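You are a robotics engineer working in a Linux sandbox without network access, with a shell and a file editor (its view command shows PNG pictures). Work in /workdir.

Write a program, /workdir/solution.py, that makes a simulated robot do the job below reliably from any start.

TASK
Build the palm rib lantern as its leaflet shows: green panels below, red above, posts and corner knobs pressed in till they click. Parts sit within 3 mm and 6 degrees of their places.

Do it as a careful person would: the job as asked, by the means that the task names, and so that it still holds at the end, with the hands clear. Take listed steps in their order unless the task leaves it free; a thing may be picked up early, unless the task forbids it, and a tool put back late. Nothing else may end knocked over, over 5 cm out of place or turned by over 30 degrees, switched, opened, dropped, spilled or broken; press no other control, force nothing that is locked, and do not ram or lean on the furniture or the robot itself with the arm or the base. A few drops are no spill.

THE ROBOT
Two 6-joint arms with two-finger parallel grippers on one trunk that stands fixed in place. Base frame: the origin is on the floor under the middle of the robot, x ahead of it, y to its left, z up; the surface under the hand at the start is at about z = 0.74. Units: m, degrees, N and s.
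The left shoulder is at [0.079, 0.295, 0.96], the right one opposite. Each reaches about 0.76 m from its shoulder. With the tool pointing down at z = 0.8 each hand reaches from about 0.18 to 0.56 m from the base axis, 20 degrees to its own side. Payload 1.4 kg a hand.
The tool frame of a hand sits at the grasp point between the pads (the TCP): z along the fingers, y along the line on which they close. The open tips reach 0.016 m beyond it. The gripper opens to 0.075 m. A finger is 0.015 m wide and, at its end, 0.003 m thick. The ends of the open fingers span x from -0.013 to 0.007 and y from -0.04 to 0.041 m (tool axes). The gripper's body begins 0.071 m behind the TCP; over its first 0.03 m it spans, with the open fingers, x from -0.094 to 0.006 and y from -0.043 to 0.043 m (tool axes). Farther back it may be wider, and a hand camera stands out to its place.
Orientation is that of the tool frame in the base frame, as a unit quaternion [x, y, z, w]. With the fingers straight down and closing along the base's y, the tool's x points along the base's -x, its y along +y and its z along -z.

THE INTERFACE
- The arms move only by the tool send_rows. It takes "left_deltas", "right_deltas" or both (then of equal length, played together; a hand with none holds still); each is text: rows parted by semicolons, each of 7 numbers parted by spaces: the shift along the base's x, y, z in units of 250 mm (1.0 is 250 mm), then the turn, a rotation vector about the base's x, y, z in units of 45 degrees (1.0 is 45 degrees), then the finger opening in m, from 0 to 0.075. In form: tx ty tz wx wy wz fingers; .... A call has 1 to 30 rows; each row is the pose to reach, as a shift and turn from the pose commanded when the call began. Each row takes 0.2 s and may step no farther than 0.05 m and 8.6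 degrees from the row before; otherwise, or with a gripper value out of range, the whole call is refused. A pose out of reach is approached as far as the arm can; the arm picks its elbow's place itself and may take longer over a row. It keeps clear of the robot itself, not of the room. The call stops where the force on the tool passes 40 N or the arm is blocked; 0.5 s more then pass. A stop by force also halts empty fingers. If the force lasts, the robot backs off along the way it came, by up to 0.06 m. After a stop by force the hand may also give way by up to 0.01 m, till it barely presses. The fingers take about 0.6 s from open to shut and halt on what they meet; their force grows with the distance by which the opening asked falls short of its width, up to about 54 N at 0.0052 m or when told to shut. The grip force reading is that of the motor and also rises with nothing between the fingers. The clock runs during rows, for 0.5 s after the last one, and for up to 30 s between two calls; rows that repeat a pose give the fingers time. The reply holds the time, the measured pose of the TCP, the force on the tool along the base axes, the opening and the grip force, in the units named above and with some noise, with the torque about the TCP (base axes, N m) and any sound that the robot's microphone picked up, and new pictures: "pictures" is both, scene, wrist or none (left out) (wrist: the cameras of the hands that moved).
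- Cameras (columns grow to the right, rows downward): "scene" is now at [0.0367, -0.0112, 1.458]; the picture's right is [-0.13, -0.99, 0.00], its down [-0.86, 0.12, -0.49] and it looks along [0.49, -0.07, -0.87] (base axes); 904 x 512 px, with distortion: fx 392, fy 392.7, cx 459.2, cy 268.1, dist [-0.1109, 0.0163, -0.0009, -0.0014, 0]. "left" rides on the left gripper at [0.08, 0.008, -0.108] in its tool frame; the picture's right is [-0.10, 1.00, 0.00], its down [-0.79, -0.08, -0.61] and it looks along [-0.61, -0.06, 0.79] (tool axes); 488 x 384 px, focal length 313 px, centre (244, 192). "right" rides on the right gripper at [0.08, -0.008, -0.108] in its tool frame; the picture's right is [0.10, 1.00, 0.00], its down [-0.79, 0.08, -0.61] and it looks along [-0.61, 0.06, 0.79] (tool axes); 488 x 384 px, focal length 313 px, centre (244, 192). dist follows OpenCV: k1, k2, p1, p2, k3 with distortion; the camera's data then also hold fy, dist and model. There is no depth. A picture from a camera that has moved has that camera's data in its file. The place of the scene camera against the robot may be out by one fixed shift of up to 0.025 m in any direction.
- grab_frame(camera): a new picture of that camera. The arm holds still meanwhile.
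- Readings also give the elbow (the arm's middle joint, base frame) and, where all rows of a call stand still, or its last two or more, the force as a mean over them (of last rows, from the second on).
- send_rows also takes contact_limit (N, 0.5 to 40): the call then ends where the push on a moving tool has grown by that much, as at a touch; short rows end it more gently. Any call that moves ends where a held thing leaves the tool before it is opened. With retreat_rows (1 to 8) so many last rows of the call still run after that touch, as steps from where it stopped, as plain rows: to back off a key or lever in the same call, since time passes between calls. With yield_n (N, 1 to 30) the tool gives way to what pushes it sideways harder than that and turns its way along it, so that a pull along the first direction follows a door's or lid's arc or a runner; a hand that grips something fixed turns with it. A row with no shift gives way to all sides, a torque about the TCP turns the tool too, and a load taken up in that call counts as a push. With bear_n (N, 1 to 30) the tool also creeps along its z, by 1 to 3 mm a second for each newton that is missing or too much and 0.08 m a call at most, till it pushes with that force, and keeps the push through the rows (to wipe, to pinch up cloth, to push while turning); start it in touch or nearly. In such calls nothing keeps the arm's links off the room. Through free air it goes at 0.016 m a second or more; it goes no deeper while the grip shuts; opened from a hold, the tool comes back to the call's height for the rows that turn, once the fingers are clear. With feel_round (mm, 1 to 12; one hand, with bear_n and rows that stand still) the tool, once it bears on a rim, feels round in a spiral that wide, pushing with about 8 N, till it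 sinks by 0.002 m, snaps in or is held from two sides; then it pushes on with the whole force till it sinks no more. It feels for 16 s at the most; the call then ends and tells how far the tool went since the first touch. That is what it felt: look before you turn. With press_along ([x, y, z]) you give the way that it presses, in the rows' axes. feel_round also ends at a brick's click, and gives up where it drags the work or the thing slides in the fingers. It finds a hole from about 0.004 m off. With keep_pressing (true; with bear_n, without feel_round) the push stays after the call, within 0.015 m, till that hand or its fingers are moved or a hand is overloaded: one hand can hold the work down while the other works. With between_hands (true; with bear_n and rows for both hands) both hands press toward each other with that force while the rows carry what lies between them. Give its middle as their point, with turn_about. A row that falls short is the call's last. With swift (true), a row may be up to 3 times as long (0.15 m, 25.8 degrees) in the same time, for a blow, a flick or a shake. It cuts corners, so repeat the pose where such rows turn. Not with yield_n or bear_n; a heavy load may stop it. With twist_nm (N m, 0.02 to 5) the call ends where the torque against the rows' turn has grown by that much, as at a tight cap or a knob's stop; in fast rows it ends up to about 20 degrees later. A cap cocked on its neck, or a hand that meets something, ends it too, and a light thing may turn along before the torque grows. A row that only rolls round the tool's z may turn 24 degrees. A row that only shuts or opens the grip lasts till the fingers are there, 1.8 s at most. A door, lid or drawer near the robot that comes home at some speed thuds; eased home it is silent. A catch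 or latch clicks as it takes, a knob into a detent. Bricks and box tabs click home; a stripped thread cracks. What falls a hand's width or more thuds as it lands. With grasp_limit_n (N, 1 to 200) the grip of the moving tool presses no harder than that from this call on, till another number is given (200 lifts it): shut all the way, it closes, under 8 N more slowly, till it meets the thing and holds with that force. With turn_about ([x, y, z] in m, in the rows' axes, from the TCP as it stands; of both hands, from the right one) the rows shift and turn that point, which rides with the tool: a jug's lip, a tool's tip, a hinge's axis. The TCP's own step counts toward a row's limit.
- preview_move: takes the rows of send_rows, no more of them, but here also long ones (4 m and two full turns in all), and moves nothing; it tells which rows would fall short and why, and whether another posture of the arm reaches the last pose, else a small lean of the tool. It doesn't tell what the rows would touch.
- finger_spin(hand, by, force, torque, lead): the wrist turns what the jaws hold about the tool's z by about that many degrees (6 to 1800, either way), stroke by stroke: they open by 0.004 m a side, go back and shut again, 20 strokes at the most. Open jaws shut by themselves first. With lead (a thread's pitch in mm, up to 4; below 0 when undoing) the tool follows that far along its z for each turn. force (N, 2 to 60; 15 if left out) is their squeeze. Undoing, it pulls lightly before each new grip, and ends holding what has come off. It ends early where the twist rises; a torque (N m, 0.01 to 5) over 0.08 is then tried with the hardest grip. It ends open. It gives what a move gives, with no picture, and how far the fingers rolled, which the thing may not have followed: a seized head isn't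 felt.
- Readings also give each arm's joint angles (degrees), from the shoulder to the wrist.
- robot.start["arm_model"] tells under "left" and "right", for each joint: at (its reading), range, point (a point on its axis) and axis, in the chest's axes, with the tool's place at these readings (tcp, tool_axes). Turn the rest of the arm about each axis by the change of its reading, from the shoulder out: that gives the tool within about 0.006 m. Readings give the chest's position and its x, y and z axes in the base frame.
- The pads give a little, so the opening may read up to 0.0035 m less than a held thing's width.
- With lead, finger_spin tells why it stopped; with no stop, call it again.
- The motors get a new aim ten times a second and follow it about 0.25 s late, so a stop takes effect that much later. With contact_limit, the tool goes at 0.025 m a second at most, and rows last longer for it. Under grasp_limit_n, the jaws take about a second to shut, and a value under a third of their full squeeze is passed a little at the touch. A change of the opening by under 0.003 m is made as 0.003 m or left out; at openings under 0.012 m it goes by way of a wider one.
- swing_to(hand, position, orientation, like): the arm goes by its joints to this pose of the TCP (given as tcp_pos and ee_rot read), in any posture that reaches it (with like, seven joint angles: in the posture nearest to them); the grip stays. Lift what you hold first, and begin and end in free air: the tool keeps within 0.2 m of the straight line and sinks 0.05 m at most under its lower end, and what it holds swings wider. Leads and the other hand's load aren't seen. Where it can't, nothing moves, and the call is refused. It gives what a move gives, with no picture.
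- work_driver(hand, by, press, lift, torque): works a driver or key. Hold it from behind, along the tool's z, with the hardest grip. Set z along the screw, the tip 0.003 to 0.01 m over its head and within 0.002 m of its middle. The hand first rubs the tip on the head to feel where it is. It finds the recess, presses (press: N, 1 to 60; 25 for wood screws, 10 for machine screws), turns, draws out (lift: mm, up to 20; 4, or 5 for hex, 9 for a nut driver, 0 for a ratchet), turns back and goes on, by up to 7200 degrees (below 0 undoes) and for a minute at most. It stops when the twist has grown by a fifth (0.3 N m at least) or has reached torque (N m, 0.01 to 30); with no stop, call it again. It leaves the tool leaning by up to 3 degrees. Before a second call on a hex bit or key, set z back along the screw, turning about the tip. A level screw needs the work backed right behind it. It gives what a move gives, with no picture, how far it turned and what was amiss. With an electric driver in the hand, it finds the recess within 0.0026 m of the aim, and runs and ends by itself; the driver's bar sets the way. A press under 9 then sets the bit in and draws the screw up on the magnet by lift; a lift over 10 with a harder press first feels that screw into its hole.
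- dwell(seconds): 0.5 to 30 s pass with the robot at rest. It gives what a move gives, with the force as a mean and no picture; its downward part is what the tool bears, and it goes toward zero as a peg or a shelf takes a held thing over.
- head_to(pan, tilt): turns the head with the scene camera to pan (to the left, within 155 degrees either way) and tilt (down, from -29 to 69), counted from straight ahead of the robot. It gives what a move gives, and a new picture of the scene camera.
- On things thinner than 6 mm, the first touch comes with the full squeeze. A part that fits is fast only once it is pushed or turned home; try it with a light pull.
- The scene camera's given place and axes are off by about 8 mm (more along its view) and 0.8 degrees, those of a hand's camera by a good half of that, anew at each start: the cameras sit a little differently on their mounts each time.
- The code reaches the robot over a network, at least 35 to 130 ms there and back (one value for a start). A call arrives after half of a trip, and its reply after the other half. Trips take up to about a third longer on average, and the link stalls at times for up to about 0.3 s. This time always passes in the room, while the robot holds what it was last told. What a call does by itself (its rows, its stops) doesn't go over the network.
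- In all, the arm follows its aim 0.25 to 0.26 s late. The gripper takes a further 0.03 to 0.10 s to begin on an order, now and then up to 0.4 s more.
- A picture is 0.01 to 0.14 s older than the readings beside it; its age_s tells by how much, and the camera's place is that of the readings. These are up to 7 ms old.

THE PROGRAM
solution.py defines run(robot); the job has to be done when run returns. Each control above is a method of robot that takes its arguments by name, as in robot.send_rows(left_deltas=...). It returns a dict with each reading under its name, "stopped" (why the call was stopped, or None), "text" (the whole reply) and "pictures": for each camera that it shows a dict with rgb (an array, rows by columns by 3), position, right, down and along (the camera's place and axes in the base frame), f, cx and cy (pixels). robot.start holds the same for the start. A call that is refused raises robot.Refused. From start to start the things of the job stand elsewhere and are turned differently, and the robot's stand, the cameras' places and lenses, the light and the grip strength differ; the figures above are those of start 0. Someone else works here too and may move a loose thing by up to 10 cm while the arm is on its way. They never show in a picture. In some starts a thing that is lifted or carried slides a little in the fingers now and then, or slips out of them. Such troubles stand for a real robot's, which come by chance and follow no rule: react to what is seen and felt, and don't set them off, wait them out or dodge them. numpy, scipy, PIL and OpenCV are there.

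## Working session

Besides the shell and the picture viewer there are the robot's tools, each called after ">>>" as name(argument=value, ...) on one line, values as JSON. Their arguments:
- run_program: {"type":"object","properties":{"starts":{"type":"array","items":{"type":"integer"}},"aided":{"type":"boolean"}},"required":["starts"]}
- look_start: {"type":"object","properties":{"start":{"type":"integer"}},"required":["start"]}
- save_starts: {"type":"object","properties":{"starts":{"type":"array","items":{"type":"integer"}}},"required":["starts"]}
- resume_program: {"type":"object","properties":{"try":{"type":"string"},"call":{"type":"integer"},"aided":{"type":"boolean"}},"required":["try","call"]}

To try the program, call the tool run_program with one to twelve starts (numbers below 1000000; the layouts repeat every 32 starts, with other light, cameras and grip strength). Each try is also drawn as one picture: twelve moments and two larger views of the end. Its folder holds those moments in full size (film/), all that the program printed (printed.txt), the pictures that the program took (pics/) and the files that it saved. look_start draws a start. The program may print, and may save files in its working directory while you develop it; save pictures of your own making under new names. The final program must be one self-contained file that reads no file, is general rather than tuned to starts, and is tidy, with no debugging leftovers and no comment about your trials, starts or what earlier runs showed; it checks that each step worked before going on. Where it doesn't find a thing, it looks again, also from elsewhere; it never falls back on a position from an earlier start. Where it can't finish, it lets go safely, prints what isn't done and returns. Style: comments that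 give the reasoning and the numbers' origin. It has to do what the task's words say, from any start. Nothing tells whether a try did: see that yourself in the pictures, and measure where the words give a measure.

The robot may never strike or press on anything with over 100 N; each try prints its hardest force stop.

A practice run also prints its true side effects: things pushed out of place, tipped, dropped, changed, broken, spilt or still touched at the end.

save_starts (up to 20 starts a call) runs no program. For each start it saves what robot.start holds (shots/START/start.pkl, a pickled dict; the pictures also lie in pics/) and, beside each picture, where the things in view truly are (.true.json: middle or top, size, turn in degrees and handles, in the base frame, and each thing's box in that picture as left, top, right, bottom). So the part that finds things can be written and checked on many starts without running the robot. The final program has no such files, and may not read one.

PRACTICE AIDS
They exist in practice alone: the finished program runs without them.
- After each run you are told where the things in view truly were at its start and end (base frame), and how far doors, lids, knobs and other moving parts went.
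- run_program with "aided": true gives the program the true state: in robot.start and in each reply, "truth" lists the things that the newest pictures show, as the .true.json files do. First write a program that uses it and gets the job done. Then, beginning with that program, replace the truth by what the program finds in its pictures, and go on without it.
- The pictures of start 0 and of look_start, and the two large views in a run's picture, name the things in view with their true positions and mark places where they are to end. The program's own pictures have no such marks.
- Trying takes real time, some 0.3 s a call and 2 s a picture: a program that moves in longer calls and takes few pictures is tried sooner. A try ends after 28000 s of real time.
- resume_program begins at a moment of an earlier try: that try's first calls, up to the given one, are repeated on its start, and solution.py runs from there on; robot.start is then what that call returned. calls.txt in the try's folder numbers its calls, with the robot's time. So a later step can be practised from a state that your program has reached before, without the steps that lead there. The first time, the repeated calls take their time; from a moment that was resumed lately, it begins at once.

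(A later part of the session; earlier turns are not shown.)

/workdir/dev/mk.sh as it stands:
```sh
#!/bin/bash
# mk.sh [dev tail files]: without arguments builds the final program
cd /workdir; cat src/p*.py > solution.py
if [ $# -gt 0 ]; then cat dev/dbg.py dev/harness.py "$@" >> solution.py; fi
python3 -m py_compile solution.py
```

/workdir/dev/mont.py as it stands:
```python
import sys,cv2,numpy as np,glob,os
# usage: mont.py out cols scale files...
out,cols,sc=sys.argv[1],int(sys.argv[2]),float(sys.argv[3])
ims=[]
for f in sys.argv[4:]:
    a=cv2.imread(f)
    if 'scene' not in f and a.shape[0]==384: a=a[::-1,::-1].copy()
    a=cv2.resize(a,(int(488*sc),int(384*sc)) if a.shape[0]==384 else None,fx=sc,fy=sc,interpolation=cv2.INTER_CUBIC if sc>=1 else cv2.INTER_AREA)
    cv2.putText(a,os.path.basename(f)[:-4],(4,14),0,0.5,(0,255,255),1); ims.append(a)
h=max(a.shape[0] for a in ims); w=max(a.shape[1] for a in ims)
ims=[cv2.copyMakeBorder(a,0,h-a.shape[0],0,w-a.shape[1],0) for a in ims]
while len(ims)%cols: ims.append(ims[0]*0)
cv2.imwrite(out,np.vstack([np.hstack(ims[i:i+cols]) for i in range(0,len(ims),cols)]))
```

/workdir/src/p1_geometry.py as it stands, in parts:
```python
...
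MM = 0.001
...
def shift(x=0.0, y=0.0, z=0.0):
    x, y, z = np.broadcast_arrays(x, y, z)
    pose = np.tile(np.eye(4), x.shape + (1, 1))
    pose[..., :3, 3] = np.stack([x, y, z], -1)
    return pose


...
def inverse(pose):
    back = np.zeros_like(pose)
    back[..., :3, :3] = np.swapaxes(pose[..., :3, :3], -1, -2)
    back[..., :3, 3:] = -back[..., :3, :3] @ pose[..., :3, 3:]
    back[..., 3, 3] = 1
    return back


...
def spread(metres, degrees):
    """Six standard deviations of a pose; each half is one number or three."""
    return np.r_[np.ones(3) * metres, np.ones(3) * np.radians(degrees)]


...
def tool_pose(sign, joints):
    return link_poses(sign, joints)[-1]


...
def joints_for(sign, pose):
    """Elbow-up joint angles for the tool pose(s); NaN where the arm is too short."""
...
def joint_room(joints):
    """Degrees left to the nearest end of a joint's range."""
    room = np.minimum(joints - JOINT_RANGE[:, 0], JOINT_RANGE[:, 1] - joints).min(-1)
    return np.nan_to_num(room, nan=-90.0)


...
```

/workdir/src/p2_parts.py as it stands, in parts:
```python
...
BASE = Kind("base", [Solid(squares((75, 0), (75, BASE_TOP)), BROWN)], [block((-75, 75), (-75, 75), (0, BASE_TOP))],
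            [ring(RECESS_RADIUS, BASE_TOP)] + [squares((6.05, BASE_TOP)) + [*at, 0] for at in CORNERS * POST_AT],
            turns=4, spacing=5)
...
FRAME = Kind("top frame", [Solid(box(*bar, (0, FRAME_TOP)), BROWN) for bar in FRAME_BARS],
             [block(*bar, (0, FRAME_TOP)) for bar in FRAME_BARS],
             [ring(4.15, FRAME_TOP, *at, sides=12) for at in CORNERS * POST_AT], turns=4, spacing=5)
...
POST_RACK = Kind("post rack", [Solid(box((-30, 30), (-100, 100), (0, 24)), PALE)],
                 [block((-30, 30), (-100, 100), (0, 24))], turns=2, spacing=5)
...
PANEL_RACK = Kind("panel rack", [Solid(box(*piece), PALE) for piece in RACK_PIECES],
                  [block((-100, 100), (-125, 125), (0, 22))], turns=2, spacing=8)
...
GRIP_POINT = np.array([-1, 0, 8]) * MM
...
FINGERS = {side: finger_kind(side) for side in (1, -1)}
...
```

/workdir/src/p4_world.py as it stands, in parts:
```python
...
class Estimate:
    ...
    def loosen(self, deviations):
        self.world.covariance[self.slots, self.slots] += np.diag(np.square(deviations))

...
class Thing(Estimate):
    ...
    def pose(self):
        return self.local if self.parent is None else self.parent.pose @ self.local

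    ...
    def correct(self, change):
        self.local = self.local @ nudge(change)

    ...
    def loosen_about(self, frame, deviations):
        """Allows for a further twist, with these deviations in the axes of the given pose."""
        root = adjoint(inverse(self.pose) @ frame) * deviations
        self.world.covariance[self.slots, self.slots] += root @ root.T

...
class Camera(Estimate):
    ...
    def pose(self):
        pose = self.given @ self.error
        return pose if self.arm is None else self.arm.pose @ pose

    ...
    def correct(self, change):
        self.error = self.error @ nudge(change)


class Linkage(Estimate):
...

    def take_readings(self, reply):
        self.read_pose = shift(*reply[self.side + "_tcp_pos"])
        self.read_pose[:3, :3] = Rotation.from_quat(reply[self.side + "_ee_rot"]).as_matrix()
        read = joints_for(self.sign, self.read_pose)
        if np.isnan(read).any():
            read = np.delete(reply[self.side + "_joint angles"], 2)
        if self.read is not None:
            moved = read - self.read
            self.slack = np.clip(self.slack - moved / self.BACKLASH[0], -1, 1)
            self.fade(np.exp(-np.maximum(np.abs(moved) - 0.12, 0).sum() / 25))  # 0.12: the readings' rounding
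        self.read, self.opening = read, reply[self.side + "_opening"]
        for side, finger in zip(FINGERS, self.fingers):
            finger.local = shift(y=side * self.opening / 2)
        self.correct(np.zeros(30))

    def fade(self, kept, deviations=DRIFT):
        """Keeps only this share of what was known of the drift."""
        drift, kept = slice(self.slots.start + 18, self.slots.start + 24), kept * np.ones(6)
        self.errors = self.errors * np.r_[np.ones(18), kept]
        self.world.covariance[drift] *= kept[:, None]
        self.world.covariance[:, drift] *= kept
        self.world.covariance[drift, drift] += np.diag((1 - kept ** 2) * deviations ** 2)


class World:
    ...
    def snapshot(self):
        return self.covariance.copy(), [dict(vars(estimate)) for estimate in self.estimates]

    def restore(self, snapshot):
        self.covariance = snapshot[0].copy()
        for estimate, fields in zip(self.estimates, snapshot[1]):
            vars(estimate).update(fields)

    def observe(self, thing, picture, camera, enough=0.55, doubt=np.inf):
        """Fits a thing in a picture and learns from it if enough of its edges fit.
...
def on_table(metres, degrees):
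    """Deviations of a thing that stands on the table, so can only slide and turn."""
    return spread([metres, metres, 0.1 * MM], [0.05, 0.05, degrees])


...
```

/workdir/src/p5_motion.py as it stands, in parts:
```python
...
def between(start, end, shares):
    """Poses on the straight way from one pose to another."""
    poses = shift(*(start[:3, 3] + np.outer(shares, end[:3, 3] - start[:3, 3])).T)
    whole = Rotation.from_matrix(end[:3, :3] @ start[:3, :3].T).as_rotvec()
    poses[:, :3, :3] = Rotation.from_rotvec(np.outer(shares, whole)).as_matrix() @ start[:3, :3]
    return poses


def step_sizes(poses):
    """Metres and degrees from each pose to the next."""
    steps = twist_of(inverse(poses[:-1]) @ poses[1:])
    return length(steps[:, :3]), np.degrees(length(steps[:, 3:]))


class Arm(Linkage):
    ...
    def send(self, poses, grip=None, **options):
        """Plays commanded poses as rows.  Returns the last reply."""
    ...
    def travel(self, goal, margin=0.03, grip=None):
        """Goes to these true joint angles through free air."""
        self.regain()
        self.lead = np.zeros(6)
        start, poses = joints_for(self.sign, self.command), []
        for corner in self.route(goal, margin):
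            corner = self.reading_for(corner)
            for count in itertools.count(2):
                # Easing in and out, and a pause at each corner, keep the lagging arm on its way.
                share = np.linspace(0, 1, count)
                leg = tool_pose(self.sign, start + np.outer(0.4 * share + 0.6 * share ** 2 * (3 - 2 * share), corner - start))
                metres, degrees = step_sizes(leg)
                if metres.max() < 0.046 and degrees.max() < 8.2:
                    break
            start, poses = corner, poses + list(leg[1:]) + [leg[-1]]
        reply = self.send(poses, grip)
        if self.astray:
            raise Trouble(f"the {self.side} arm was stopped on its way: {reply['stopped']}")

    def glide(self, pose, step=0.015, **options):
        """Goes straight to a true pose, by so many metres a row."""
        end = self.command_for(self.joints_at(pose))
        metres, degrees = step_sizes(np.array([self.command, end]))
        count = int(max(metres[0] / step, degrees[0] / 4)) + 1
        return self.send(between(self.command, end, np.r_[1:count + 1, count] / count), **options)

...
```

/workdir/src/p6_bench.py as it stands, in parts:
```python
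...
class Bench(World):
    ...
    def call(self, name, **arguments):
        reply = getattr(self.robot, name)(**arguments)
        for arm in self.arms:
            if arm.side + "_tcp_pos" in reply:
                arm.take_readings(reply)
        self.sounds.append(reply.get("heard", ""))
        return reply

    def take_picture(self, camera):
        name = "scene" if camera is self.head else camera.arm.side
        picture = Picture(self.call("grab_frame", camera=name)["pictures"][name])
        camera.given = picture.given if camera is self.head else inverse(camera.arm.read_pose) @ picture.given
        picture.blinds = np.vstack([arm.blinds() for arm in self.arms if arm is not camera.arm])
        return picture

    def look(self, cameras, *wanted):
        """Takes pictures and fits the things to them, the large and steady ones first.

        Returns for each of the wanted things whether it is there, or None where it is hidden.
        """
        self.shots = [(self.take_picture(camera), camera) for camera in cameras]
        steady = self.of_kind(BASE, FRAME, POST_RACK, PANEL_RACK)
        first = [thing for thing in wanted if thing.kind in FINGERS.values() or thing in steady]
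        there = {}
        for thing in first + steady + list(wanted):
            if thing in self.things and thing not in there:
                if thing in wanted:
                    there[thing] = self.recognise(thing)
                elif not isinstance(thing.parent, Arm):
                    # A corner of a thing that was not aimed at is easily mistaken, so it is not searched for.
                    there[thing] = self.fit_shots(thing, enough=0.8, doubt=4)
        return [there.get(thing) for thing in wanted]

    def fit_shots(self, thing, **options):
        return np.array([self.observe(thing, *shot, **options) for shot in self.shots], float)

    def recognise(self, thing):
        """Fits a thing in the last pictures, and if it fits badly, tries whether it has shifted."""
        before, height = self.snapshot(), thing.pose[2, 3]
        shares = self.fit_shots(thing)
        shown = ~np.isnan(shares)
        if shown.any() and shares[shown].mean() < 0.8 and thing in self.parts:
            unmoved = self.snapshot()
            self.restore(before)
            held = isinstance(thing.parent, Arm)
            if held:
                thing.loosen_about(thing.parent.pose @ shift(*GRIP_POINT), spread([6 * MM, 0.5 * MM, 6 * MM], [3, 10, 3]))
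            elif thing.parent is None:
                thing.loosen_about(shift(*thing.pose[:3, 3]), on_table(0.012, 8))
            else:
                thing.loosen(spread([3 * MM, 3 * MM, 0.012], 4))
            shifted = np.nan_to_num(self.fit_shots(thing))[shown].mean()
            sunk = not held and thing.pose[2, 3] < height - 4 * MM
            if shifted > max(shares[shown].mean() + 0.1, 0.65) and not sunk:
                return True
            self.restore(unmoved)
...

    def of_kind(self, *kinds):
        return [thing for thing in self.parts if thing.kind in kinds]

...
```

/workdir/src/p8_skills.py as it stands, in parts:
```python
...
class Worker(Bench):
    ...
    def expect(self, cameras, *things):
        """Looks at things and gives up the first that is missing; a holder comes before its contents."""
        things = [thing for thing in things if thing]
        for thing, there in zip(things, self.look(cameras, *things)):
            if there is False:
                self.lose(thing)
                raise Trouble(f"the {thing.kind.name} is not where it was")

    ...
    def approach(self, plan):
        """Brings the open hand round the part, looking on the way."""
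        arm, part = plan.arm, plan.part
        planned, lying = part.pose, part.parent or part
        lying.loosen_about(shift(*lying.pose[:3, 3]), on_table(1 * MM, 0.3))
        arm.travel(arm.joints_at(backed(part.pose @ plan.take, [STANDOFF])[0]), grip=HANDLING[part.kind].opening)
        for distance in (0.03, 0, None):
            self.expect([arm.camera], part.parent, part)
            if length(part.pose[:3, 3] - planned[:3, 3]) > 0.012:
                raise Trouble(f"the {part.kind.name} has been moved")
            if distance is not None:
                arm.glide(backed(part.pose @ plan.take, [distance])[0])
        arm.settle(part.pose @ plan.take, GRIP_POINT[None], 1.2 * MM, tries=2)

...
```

```bash
cd /workdir; python3 - <<'E'
p='src/p4_world.py'; s=open(p).read()
a=s.index("    def take_readings(self, reply):"); b=s.index("    def fade(self")
s=s[:a]+'''    def take_readings(self, reply):
        self.opening = reply[self.side + "_opening"]
        for side, finger in zip(FINGERS, self.fingers):
            finger.local = shift(y=side * self.opening / 2)
        axes = Rotation.from_quat(reply[self.side + "_ee_rot"]).as_matrix()
        self.take_pose(reply[self.side + "_tcp_pos"], axes, np.delete(reply[self.side + "_joint angles"], 2))

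    def take_pose(self, position, axes, coarse_joints):
        """The joints are worked out from the tool's pose, which is given with more digits."""
        self.read_pose = shift(*position)
        self.read_pose[:3, :3] = axes
        read = joints_for(self.sign, self.read_pose)
        if not joint_room(read) > -5:
            read = coarse_joints
        if self.read is not None:
            moved = read - self.read
            self.slack = np.clip(self.slack - moved / self.BACKLASH[0], -1, 1)
            self.fade(np.exp(-np.maximum(np.abs(moved) - 0.12, 0).sum() / 25))  # 0.12: the readings' rounding
        self.read = read
        self.correct(np.zeros(30))

'''+s[b:]
open(p,'w').write(s)

p='src/p5_motion.py'; s=open(p).read()
s=s.replace('''                leg = tool_pose(self.sign, start + np.outer(0.4 * share + 0.6 * share ** 2 * (3 - 2 * share), corner - start))
                metres, degrees = step_sizes(leg)
                if metres.max() < 0.046 and degrees.max() < 8.2:
                    break
            start, poses = corner, poses + list(leg[1:]) + [leg[-1]]
        reply = self.send(poses, grip)''','''                leg = tool_pose(self.sign, start + np.outer(ease(share), corner - start))
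                metres, degrees = step_sizes(leg)
                if metres.max() < 0.046 and degrees.max() < 8.2 and metres[-1] < 0.012:
                    break
            start, poses = corner, poses + list(leg[1:]) + [leg[-1]]
        # For half a second after a brisk stop the hand can be degrees from its reading.
        reply = self.send(poses + poses[-1:] * 2, grip)''')
s=s.replace('''def step_sizes(poses):''','''def ease(share):
    return 0.15 * share + 0.85 * share ** 2 * (3 - 2 * share)


def step_sizes(poses):''')
s=s.replace('''    def glide(self, pose, step=0.015, **options):''','''    def glide(self, pose, step=0.01, **options):''')
s=s.replace("between(self.command, end, np.r_[1:count + 1, count] / count)","between(self.command, end, ease(np.r_[1:count + 1, count, count] / count))")
open(p,'w').write(s)

p='src/p6_bench.py'; s=open(p).read()
s=s.replace('''        camera.given = picture.given if camera is self.head else inverse(camera.arm.read_pose) @ picture.given
''','''        if camera is self.head:
            camera.given = picture.given
        else:  # a picture's axes are given more finely than the tool's, but its place has an offset of its own
            camera.arm.take_pose(camera.arm.read_pose[:3, 3], (picture.given @ inverse(camera.given))[:3, :3], camera.arm.read)
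''')
a=s.index("    def look(self, cameras, *wanted):"); b=s.index("    def of_kind(self")
s=s[:a]+'''    def look(self, cameras, *wanted):
        """Takes pictures and fits the things to them, the large and steady ones first.

        Returns for each of the wanted things whether it is there, or None where it is hidden.
        A thing is believed to have shifted or gone only after a pause and a second look.
        """
        steady = [thing for thing in self.of_kind(BASE, FRAME, POST_RACK, PANEL_RACK) if not isinstance(thing.parent, Arm)]
        first = [thing for thing in wanted if thing.kind in FINGERS.values() or thing in steady]
        for again in (False, True):
            self.shots = [(self.take_picture(camera), camera) for camera in cameras]
            before, found = self.snapshot(), {}
            for thing in dict.fromkeys(first + steady + list(wanted)):
                if thing in self.things and thing in wanted:
                    found[thing] = self.recognise(thing)
                elif thing in self.things:
                    # A corner of a thing that was not aimed at is easily mistaken, so it is not searched for.
                    self.fit_shots(thing, enough=0.8, doubt=4)
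            if again or not {"shifted", "gone"} & set(found.values()):
                return [None if found.get(thing) is None else found[thing] != "gone" for thing in wanted]
            self.restore(before)
            self.call("dwell", seconds=1)

    def fit_shots(self, thing, **options):
        return np.array([self.observe(thing, *shot, **options) for shot in self.shots], float)

    def recognise(self, thing):
        """Fits a thing in the last pictures: it is 'there', 'shifted' or 'gone', or hidden (None)."""
        before, height = self.snapshot(), thing.pose[2, 3]
        shares = self.fit_shots(thing)
        shown = ~np.isnan(shares)
        if not shown.any():
            return None
        if shares[shown].mean() < 0.8 and thing in self.parts:
            unmoved = self.snapshot()
            self.restore(before)
            held = isinstance(thing.parent, Arm)
            if held:
                thing.loosen_about(thing.parent.pose @ shift(*GRIP_POINT), spread([6 * MM, 0.5 * MM, 6 * MM], [3, 10, 3]))
            elif thing.parent in self.of_kind(BASE):
                thing.loosen(spread([3 * MM, 3 * MM, 0.012], 4))
            else:
                (thing.parent or thing).loosen_about(shift(*thing.pose[:3, 3]), on_table(0.012, 8))
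            shifted = np.nan_to_num(self.fit_shots(thing))[shown].mean()
            sunk = not held and thing.pose[2, 3] < height - 4 * MM
            if shifted > max(shares[shown].mean() + 0.1, 0.7) and not sunk:
                return "shifted"
            self.restore(unmoved)
        return "there" if shares[shown].max() >= 0.55 else "gone"

'''+s[b:]
open(p,'w').write(s)

p='src/p8_skills.py'; s=open(p).read()
s=s.replace("self.expect([arm.camera], part.parent, part)","self.expect([arm.camera], part)")
open(p,'w').write(s)
E
sed -i "s|^CK = .*|CK = None|" dev/x4.py; dev/mk.sh dev/x4.py
```

```text
(no output)
```

>>> run_program(starts=[0,2], aided=true)

```text
start 0: the program ran to its end; ended at 2396 s after 799 calls; force stops 0; side effects: none; picture: runs/028_start0/film.png
truly, at the start (base frame, m): lantern base middle [0.534, 0.07, 0.752], turned 92.0 degrees; candle cup middle [0.294, 0.237, 0.751], turned 137.0 degrees; battery candle middle [0.288, 0.161, 0.771], turned -117.0 degrees; green woven panel middle [0.385, 0.419, 0.776], turned -90.0 degrees; green woven panel middle [0.435, 0.291, 0.776], turned -90.0 degrees; green woven panel middle [0.535, 0.419, 0.776], turned -90.0 degrees; green woven panel middle [0.485, 0.291, 0.776], turned -90.0 degrees; red woven panel middle [0.435, 0.419, 0.776], turned -90.0 degrees; red woven panel middle [0.385, 0.291, 0.776], turned -90.0 degrees; red woven panel middle [0.485, 0.419, 0.776], turned -90.0 degrees; red woven panel middle [0.535, 0.291, 0.776], turned -90.0 degrees; top frame middle [0.416, -0.385, 0.745], turned -151.0 degrees; lantern roof middle [0.38, -0.051, 0.765], turned -97.0 degrees; grooved post middle [0.55, -0.085, 0.829], turned -90.0 degrees; corner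 knob middle [0.324, -0.148, 0.752], turned -127.0 degrees; grooved post middle [0.55, -0.135, 0.829], turned -90.0 degrees
truly, at the end (base frame, m): lantern base middle [0.358, 0.007, 0.752], turned 92.0 degrees; candle cup middle [0.358, 0.007, 0.767], turned 109.0 degrees; battery candle middle [0.359, 0.006, 0.791], turned -131.0 degrees; green woven panel middle [0.416, 0.01, 0.794], turned 92.0 degrees; green woven panel middle [0.361, -0.051, 0.794], turned 2.0 degrees; green woven panel middle [0.301, 0.005, 0.794], turned 92.0 degrees; green woven panel middle [0.356, 0.065, 0.794], turned 2.0 degrees; red woven panel middle [0.356, 0.065, 0.854], turned 2.0 degrees; red woven panel middle [0.301, 0.005, 0.854], turned -88.0 degrees; top frame middle [0.358, 0.008, 0.891], turned -88.0 degrees; lantern roof middle [0.358, 0.008, 0.913], turned -88.0 degrees; corner knob middle [0.419, -0.048, 0.908], turned -112.0 degrees; grooved post middle [0.414, 0.068, 0.829], turned -88.0 degrees; corner knob middle [0.303, -0.053, 0.908], turned -143.0 degrees; grooved post middle [0.303, -0.053, 0.829], turned -88.0 degrees; corner knob middle [0.414, 0.067, 0.908], turned -102.0 degrees
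     hold #741 F [0.54, 0.06, 0.81] op 19.8 gf 54.2
  look #742 right left | knob [1.0, 0.91] [ 0.   0.1  0.   0.3 -0.2  0.1] | base [None, 1.0] [-0.2 -0.5  0.1 -0.1  0.  -0.1]
     hold #745 F [-1.0, 0.8, -0.4] op 19.8 gf 53.4
  look #746 right left | knob [0.91, 0.97] [-0.  -0.1  0.  -0.1 -0.5  0.1] | base [None, 1.0] [ 0.3 -0.1  0.2  0.1 -0.  -0.1]
     lower #750 to 8.0 push 0.0 circle 0 -> [-0.1   0.55  6.97 -0.35  0.09  0.33] F [0.9, 1.2, 0.5] op 19.8 gf 54.0
     lower #751 to 0.0 push 0.0 circle 0 -> [ 0.36  0.44  1.78 -0.18 -0.23  0.03] F [-0.8, -0.4, 0.9] op 19.8 gf 54.0
     lower #752 to 0.0 push 2.5 circle 0 -> [-0.38  0.62  1.28  0.11  0.02  0.04] F [1.8, 2.5, 3.6] op 19.8 gf 54.2
   #754 send_rows {'heard': 'snap'}
  look #758 right left | base [None, 1.0] [-0.9  0.2 -0.   0.1  0.1 -0. ] | knob [0.85, 0.87] [-0.3  0.3  0.7  0.3  0.   0.1]
   done, off seat [-0.06 -0.25  0.56  0.13  0.01  0.06]
== #764 t=2293 real=2142 roof right cost 0.6 pitch 15 drop 0 from 519,-518 to 350,4
  look #766 right | roof [0.93] [ 1.   0.1  1.2  0.2  0.  -0.1]
  look #768 right | roof [0.92] [ 0.1 -0.7  0.3 -0.1  0.  -0.1]
  look #770 right | roof [0.89] [ 0.3 -0.1  0.1  0.   0.1 -0.1]
     hold #773 F [-1.53, 0.73, 0.14] op 20.5 gf 54.3
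     hold #774 F [2.33, -1.15, -1.52] op 20.5 gf 54.2
     hold #776 F [-0.45, 0.29, -0.22] op 20.5 gf 53.7
Trouble: no clear way for the left arm.
     hold #777 F [-3.07, -3.51, -3.09] op 20.5 gf 54.0
== #778 t=2333 real=2173 roof right cost 0.5 pitch 15 drop 0 from 349,6 to 350,4
     hold #779 F [2.48, 3.0, 0.68] op 20.5 gf 53.7
     hold #780 F [1.3, 1.8, 0.13] op 20.5 gf 53.6
  look #781 right left | roof [0.76, 0.72, 0.76, 0.72] [ 0.  -0.3  0.6  0.3 -0.2  0. ] | base [None, 1.0] [-0.2  0.1 -0.   0.   0.   0. ]
     hold #783 F [0.7, 0.3, -0.7] op 20.5 gf 53.8
  look #784 right left | roof [0.59, 0.75, 0.6, 0.75] [ 0.1 -0.8 -0.   0.6 -0.1  0. ] | base [None, 1.0] [-0.1 -0.2  0.   0.1  0.  -0.1]
     lower #789 to 4.5 push 0.0 circle 0 -> [-0.54 -0.91  3.53  0.02  0.24 -0.05] F [-1.0, -0.4, -1.9] op 20.5 gf 53.6
     lower #790 to 0.0 push 0.0 circle 0 -> [ 0.    0.01  2.9  -0.   -0.08 -0.07] F [3.1, 2.7, 2.8] op 20.5 gf 53.2
     lower #791 to 0.0 push 2.5 circle 0 -> [ 0.09 -0.77  2.18  0.01  0.1  -0.22] F [0.7, 1.8, 3.8] op 20.5 gf 53.7
  look #795 right left | base [None, 1.0] [-0.6  1.3  0.3  0.2  0.1 -0.1] | roof [0.82, 0.63, 0.83, 0.61] [-0.   1.4  2.2  0.4  0.2  0. ]
   done, off seat [0.31 0.49 1.93 0.24 0.13 0.09]

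start 2: the program crashed; ended at 180 s after 62 calls; force stops 0; side effects: ln knob2 is still touched; picture: runs/028_start2/film.png
truly, at the start (base frame, m): lantern base middle [0.561, 0.137, 0.752], turned -172.0 degrees; candle cup middle [0.381, 0.231, 0.751], turned 104.0 degrees; battery candle middle [0.517, -0.238, 0.771], turned 69.0 degrees; green woven panel middle [0.435, 0.419, 0.776], turned -90.0 degrees; green woven panel middle [0.485, 0.291, 0.776], turned -90.0 degrees; green woven panel middle [0.585, 0.419, 0.776], turned -90.0 degrees; green woven panel middle [0.535, 0.291, 0.776], turned -90.0 degrees; red woven panel middle [0.485, 0.419, 0.776], turned -90.0 degrees; red woven panel middle [0.435, 0.291, 0.776], turned -90.0 degrees; red woven panel middle [0.535, 0.419, 0.776], turned -90.0 degrees; red woven panel middle [0.585, 0.291, 0.776], turned -90.0 degrees; top frame middle [0.394, -0.188, 0.745], turned 174.0 degrees; lantern roof middle [0.57, -0.331, 0.765], turned -78.0 degrees; grooved post middle [0.6, -0.085, 0.829], turned -90.0 degrees; corner knob middle [0.513, -0.111, 0.752], turned 40.0 degrees; grooved post middle [0.6, -0.135, 0.829], turned -90.0 degrees
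truly, at the end (base frame, m): lantern base middle [0.561, 0.137, 0.752], turned -172.0 degrees; candle cup middle [0.381, 0.231, 0.751], turned 104.0 degrees; battery candle middle [0.517, -0.238, 0.771], turned 69.0 degrees; green woven panel middle [0.435, 0.419, 0.776], turned -90.0 degrees; green woven panel middle [0.485, 0.291, 0.776], turned -90.0 degrees; green woven panel middle [0.585, 0.419, 0.776], turned -90.0 degrees; green woven panel middle [0.535, 0.291, 0.776], turned -90.0 degrees; red woven panel middle [0.485, 0.419, 0.776], turned -90.0 degrees; red woven panel middle [0.435, 0.291, 0.776], turned -90.0 degrees; red woven panel middle [0.535, 0.419, 0.776], turned -90.0 degrees; red woven panel middle [0.585, 0.291, 0.776], turned -90.0 degrees; top frame middle [0.394, -0.188, 0.745], turned 174.0 degrees; lantern roof middle [0.57, -0.331, 0.765], turned -78.0 degrees; grooved post middle [0.6, -0.085, 0.829], turned -90.0 degrees; corner knob middle [0.513, -0.111, 0.752], turned 40.0 degrees; grooved post middle [0.6, -0.135, 0.829], turned -90.0 degrees
-0.   1.9  0.3]
  look #35 left | panel rack [0.92] [ 0.  -1.9 -1.7 -0.3 -0.  -0.3]
  look #37 left | base [0.76, 0.83] [-0.5  3.4  0.5  0.4 -0.1  0.1]
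  look #39 left | panel rack [0.63, 0.44] [-1.7 -0.5  2.   0.   0.  -0.1]
  look #41 left | base [0.99] [ 0.3  1.2  1.6  0.  -0.   0. ]
  look #43 left | panel rack [0.77, 0.72] [ 1.  -0.1  0.8  0.1 -0.2 -0.1]
  lost: ['knob']
== #45 t=135 real=109 knob right cost 0.0 pitch 10 drop 0 from 418,-68 to 399,-379
  look #47 right | knob [1.0] [ 0.5 -1.4  1.3  0.2 -0.1 -0.1]
  look #49 right | knob [1.0] [ 1.1  0.5  1.2  0.2 -0.2  0.1]
  look #51 right | knob [0.98] [ 0.5 -0.5  0.7  0.1 -0.1 -0.1]
     hold #53 F [-1.61, -1.28, 0.28] op 19.8 gf 52.0
     hold #54 F [-0.26, 0.0, -1.57] op 19.8 gf 52.2
     hold #55 F [0.52, -0.23, 0.91] op 19.8 gf 51.9
     hold #55 F [0.52, -0.23, 0.91] op 19.8 gf 51.9
  look #56 right | knob [1.0] [-0.9 -0.6  1.7 -0.2  0.5  0. ]
     hold #58 F [0.6, 0.3, 0.7] op 19.8 gf 52.3
  look #59 right | knob [1.0] [-0.2 -0.1  0.1 -0.1  0.1 -0. ]
     lower #61 to 0.0 push 0.0 circle 0 -> [-0.21 -0.45  0.78 -0.23 -0.07 -0.13] F [-1.2, 0.1, 0.1] op 19.8 gf 51.8
     lower #62 to 0.0 push 2.5 circle 0 -> [-0.19 -0.73  0.6  -0.19 -0.17  0.2 ] F [-2.5, 0.2, 3.0] op 19.8 gf 51.5
Traceback (most recent call last):
  File "solution.py", line 2109, in run
    try: job.build()
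         ~~~~~~~~~^^
  File "solution.py", line 1972, in build
    self.persist(BASE, lambda: self.next_for_base(self.spot)) if not self.fitted else None
    ~~~~~~~~~~~~^^^^^^^^^^^^^^^^^^^^^^^^^^^^^^^^^^^^^^^^^^^^^
  File "solution.py", line 1953, in persist
    self.carry_out(plan)
    ~~~~~~~~~~~~~~^^^^^^
  File "solution.py", line 2091, in _spy_carry
    _carry(self, plan)
    ~~~~~~^^^^^^^^^^^^
  File "solution.py", line 1771, in carry_out
    self.put(plan)
    ~~~~~~~~^^^^^^
  File "solution.py", line 1746, in put
    clicked = part.kind not in (POST, KNOB) or self.press(plan, since)
                                               ~~~~~~~~~~^^^^^^^^^^^^^
  File "solution.py", line 1721, in press
    way = unit(-Z + 0.08 * unit((plan.seat.parent.pose[:3, 3] - plan.seat.pose[:3, 3]) * [1, 1, 0]))
                                 ^^^^^^^^^^^^^^^^^^^^^
AttributeError: 'NoneType' object has no attribute 'pose'
```

```bash
cd /workdir; grep -E "^==|Trouble|hangs|done,|lost|heard|stopped" runs/028_start0/printed.txt | cut -c1-170
```

```text
== #41 t=130 real=103 roof right cost 0.2 pitch 10 drop 0 from 374,-54 to 519,-520
   done, off seat [-1.74  0.75 -0.01 -0.    0.    0.23]
== #69 t=215 real=173 base left cost 0.2 pitch 10 drop 0 from 531,64 to 340,0
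   done, off seat [10.74  4.56 -0.02 -0.01  0.02  1.42]
== #85 t=250 real=200 cup left cost 0.1 pitch 10 drop 0 from 290,234 to 350,4
   done, off seat [-0.17  0.43  0.35 -0.56  0.06 -0.02]
== #117 t=336 real=269 candle left cost 0.0 pitch 10 drop 0 from 282,158 to 350,4
   done, off seat [ 0.5  -0.58  0.89  0.1  -0.09  0.05]
Trouble: no clear way for the left arm.
== #155 t=434 real=348 post right cost 0.6 pitch 20 drop 0 from 541,-91 to 410,-52
   #184 send_rows {'heard': 'snap'}
   done, off seat [-0.09 -0.1  -0.24 -0.08  0.14  0.5 ]
== #193 t=548 real=461 post right cost 0.6 pitch 20 drop 0 from 540,-141 to 407,63
   #219 send_rows {'heard': 'snap'}
   done, off seat [-0.19  0.01 -0.   -0.06  0.1  -0.06]
== #228 t=644 real=554 post right cost 0.4 pitch 15 drop 0 from 539,-192 to 294,-55
   #254 send_rows {'heard': 'snap'}
   done, off seat [ 0.14 -0.2   0.23 -0.06 -0.09 -0.21]
== #263 t=747 real=650 post right cost 0.2 pitch 15 drop 0 from 538,-241 to 291,60
   #289 send_rows {'heard': 'snap'}
   done, off seat [ 0.21 -0.16 -0.7  -0.04  0.19 -0.65]
== #299 t=846 real=760 green panel left cost 2.0 pitch 25 drop 8 from 384,415 to 408,4
   done, off seat [ 0.63  0.98 -0.37  1.16 -0.   -0.11]
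== #336 t=970 real=869 green panel left cost 2.8 pitch 25 drop 8 from 432,286 to 352,-54
   done, off seat [ 0.21  0.03 -0.67  0.14  0.07  0.02]
== #373 t=1089 real=984 green panel left cost 1.6 pitch 20 drop 8 from 482,286 to 349,61
   done, off seat [-0.96  0.68 -1.48  1.2  -0.27  0.21]
== #406 t=1196 real=1084 green panel left cost 2.0 pitch 25 drop 8 from 534,413 to 292,2
   done, off seat [-0.23  0.14  0.59  0.74  0.21 -0.11]
== #445 t=1327 real=1204 red panel left cost 1.5 pitch 25 drop 0 from 433,414 to 408,5
   done, off seat [ 0.09  0.95 -0.19  0.66  0.2   0.09]
== #482 t=1445 real=1307 red panel left cost 1.7 pitch 30 drop 0 from 484,413 to 352,-54
   done, off seat [ 1.25 -0.17 -0.79 -0.2  -0.03  0.14]
== #519 t=1568 real=1414 red panel left cost 1.1 pitch 20 drop 0 from 382,287 to 349,61
   done, off seat [-0.26 -0.07  1.46 -0.2   0.12  0.24]
== #554 t=1672 real=1505 red panel left cost 2.4 pitch 20 drop 0 from 532,285 to 293,2
   done, off seat [ 0.45  1.58  0.23  2.42 -0.14 -0.05]
== #592 t=1797 real=1621 top frame right cost 1.3 pitch 5 drop 0 from 402,-390 to 350,3
   done, off seat [-0.33 -0.47 -0.06 -0.04 -0.05  0.23]
== #628 t=1904 real=1713 knob right cost 0.1 pitch 15 drop 0 from 313,-151 to 410,-52
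   #653 send_rows {'heard': 'snap'}
   done, off seat [-0.02 -0.14 -0.14  0.03  0.2   0.01]
== #661 t=1998 real=1826 knob left cost 0.1 pitch 15 drop 0 from 250,-148 to 407,63
   #688 send_rows {'heard': 'snap'}
   done, off seat [ 0.21 -0.03 -0.08  0.03  0.06  0.04]
== #696 t=2109 real=1935 knob right cost 0.1 pitch 10 drop 0 from 442,-255 to 294,-55
   #721 send_rows {'heard': 'snap'}
   done, off seat [-0.34  0.12 -0.32  0.3  -0.08 -0.02]
== #729 t=2198 real=2038 knob right cost 6.5 pitch 40 drop 0 from 651,-150 to 291,60
   #754 send_rows {'heard': 'snap'}
   done, off seat [-0.06 -0.25  0.56  0.13  0.01  0.06]
== #764 t=2293 real=2142 roof right cost 0.6 pitch 15 drop 0 from 519,-518 to 350,4
Trouble: no clear way for the left arm.
== #778 t=2333 real=2173 roof right cost 0.5 pitch 15 drop 0 from 349,6 to 350,4
   done, off seat [0.31 0.49 1.93 0.24 0.13 0.09]
```

View /workdir/runs/028_start0/film.png

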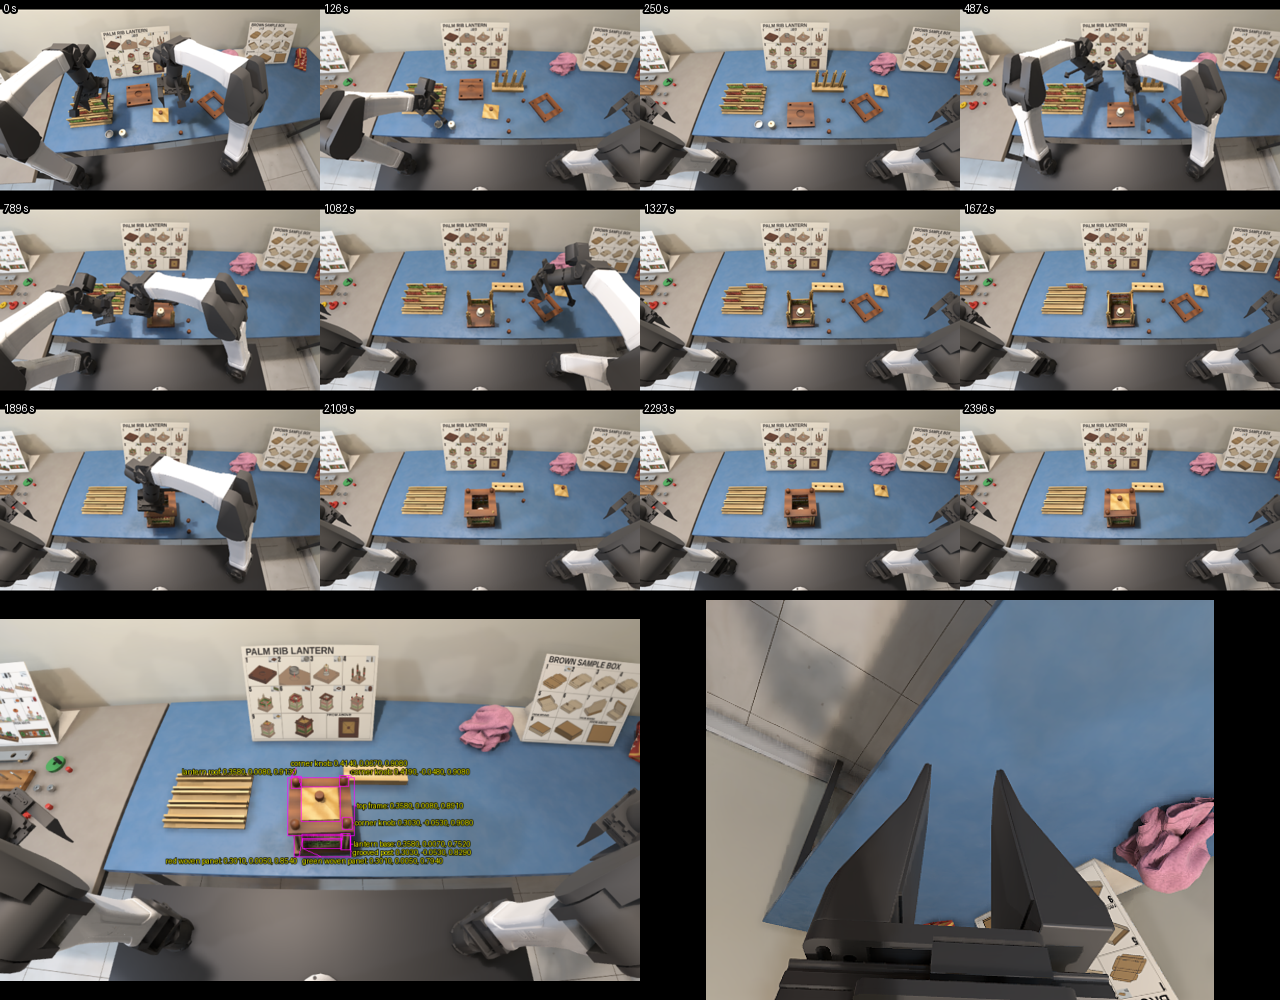

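```bash
cd /workdir; head -22 runs/028_start2/printed.txt | cut -c1-200; r=runs/028_start2; python3 dev/mont.py /tmp/m.jpg 3 0.62 $r/ov_0037.jpg $r/ov_0039.jpg $r/ov_0043.jpg runs/028_start0/ov_0781.jpg runs/028_start0/ov_0782.jpg runs/028_start0/ov_0796.jpg
```

```text
  look #7 right | base [0.9] [ -2.2 -12.8 -11.8  -2.4   1.5  -0.1]
  look #9 right | post rack [0.98] [-2.9 -6.1 -4.6  0.2  1.  -0.5]
  look #11 right | top frame [1.0] [ 2.3 -3.5  4.8  0.5 -0.4  0.3]
  look #13 right | base [0.0, 0.92, 0.58, 0.9] [ 1.  -6.5  2.2 -0.   0.5 -0.5]
  look #18 right | post rack [0.03, 0.93, 0.06, 0.9] [ 8.8  3.1 12.4 -0.1 -0.7  0.3]
  look #22 right | top frame [0.92] [-1.6 -0.4 -1.4  0.2  0.2 -0. ]
  look #24 right | base [0.83] [-3.1  0.7  0.8  0.4  0.3  0.3]
  look #26 right | post rack [1.0] [-2.6  1.3 -1.3  0.2  0.3  0.2]
  look #29 left | base [0.93] [ -3.  -18.1  -2.2  -0.5  -1.4  -0.3]
  look #31 left | panel rack [0.96] [-1.4 -3.8 13.  -0.8 -0.4  0.3]
  look #33 left | base [0.95] [-0.7  4.4 -4.5 -0.   1.9  0.3]
  look #35 left | panel rack [0.92] [ 0.  -1.9 -1.7 -0.3 -0.  -0.3]
  look #37 left | base [0.76, 0.83] [-0.5  3.4  0.5  0.4 -0.1  0.1]
  look #39 left | panel rack [0.63, 0.44] [-1.7 -0.5  2.   0.   0.  -0.1]
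  look #41 left | base [0.99] [ 0.3  1.2  1.6  0.  -0.   0. ]
  look #43 left | panel rack [0.77, 0.72] [ 1.  -0.1  0.8  0.1 -0.2 -0.1]
  lost: ['knob']
== #45 t=135 real=109 knob right cost 0.0 pitch 10 drop 0 from 418,-68 to 399,-379
  look #47 right | knob [1.0] [ 0.5 -1.4  1.3  0.2 -0.1 -0.1]
  look #49 right | knob [1.0] [ 1.1  0.5  1.2  0.2 -0.2  0.1]
  look #51 right | knob [0.98] [ 0.5 -0.5  0.7  0.1 -0.1 -0.1]
     hold #53 F [-1.61, -1.28, 0.28] op 19.8 gf 52.0
```

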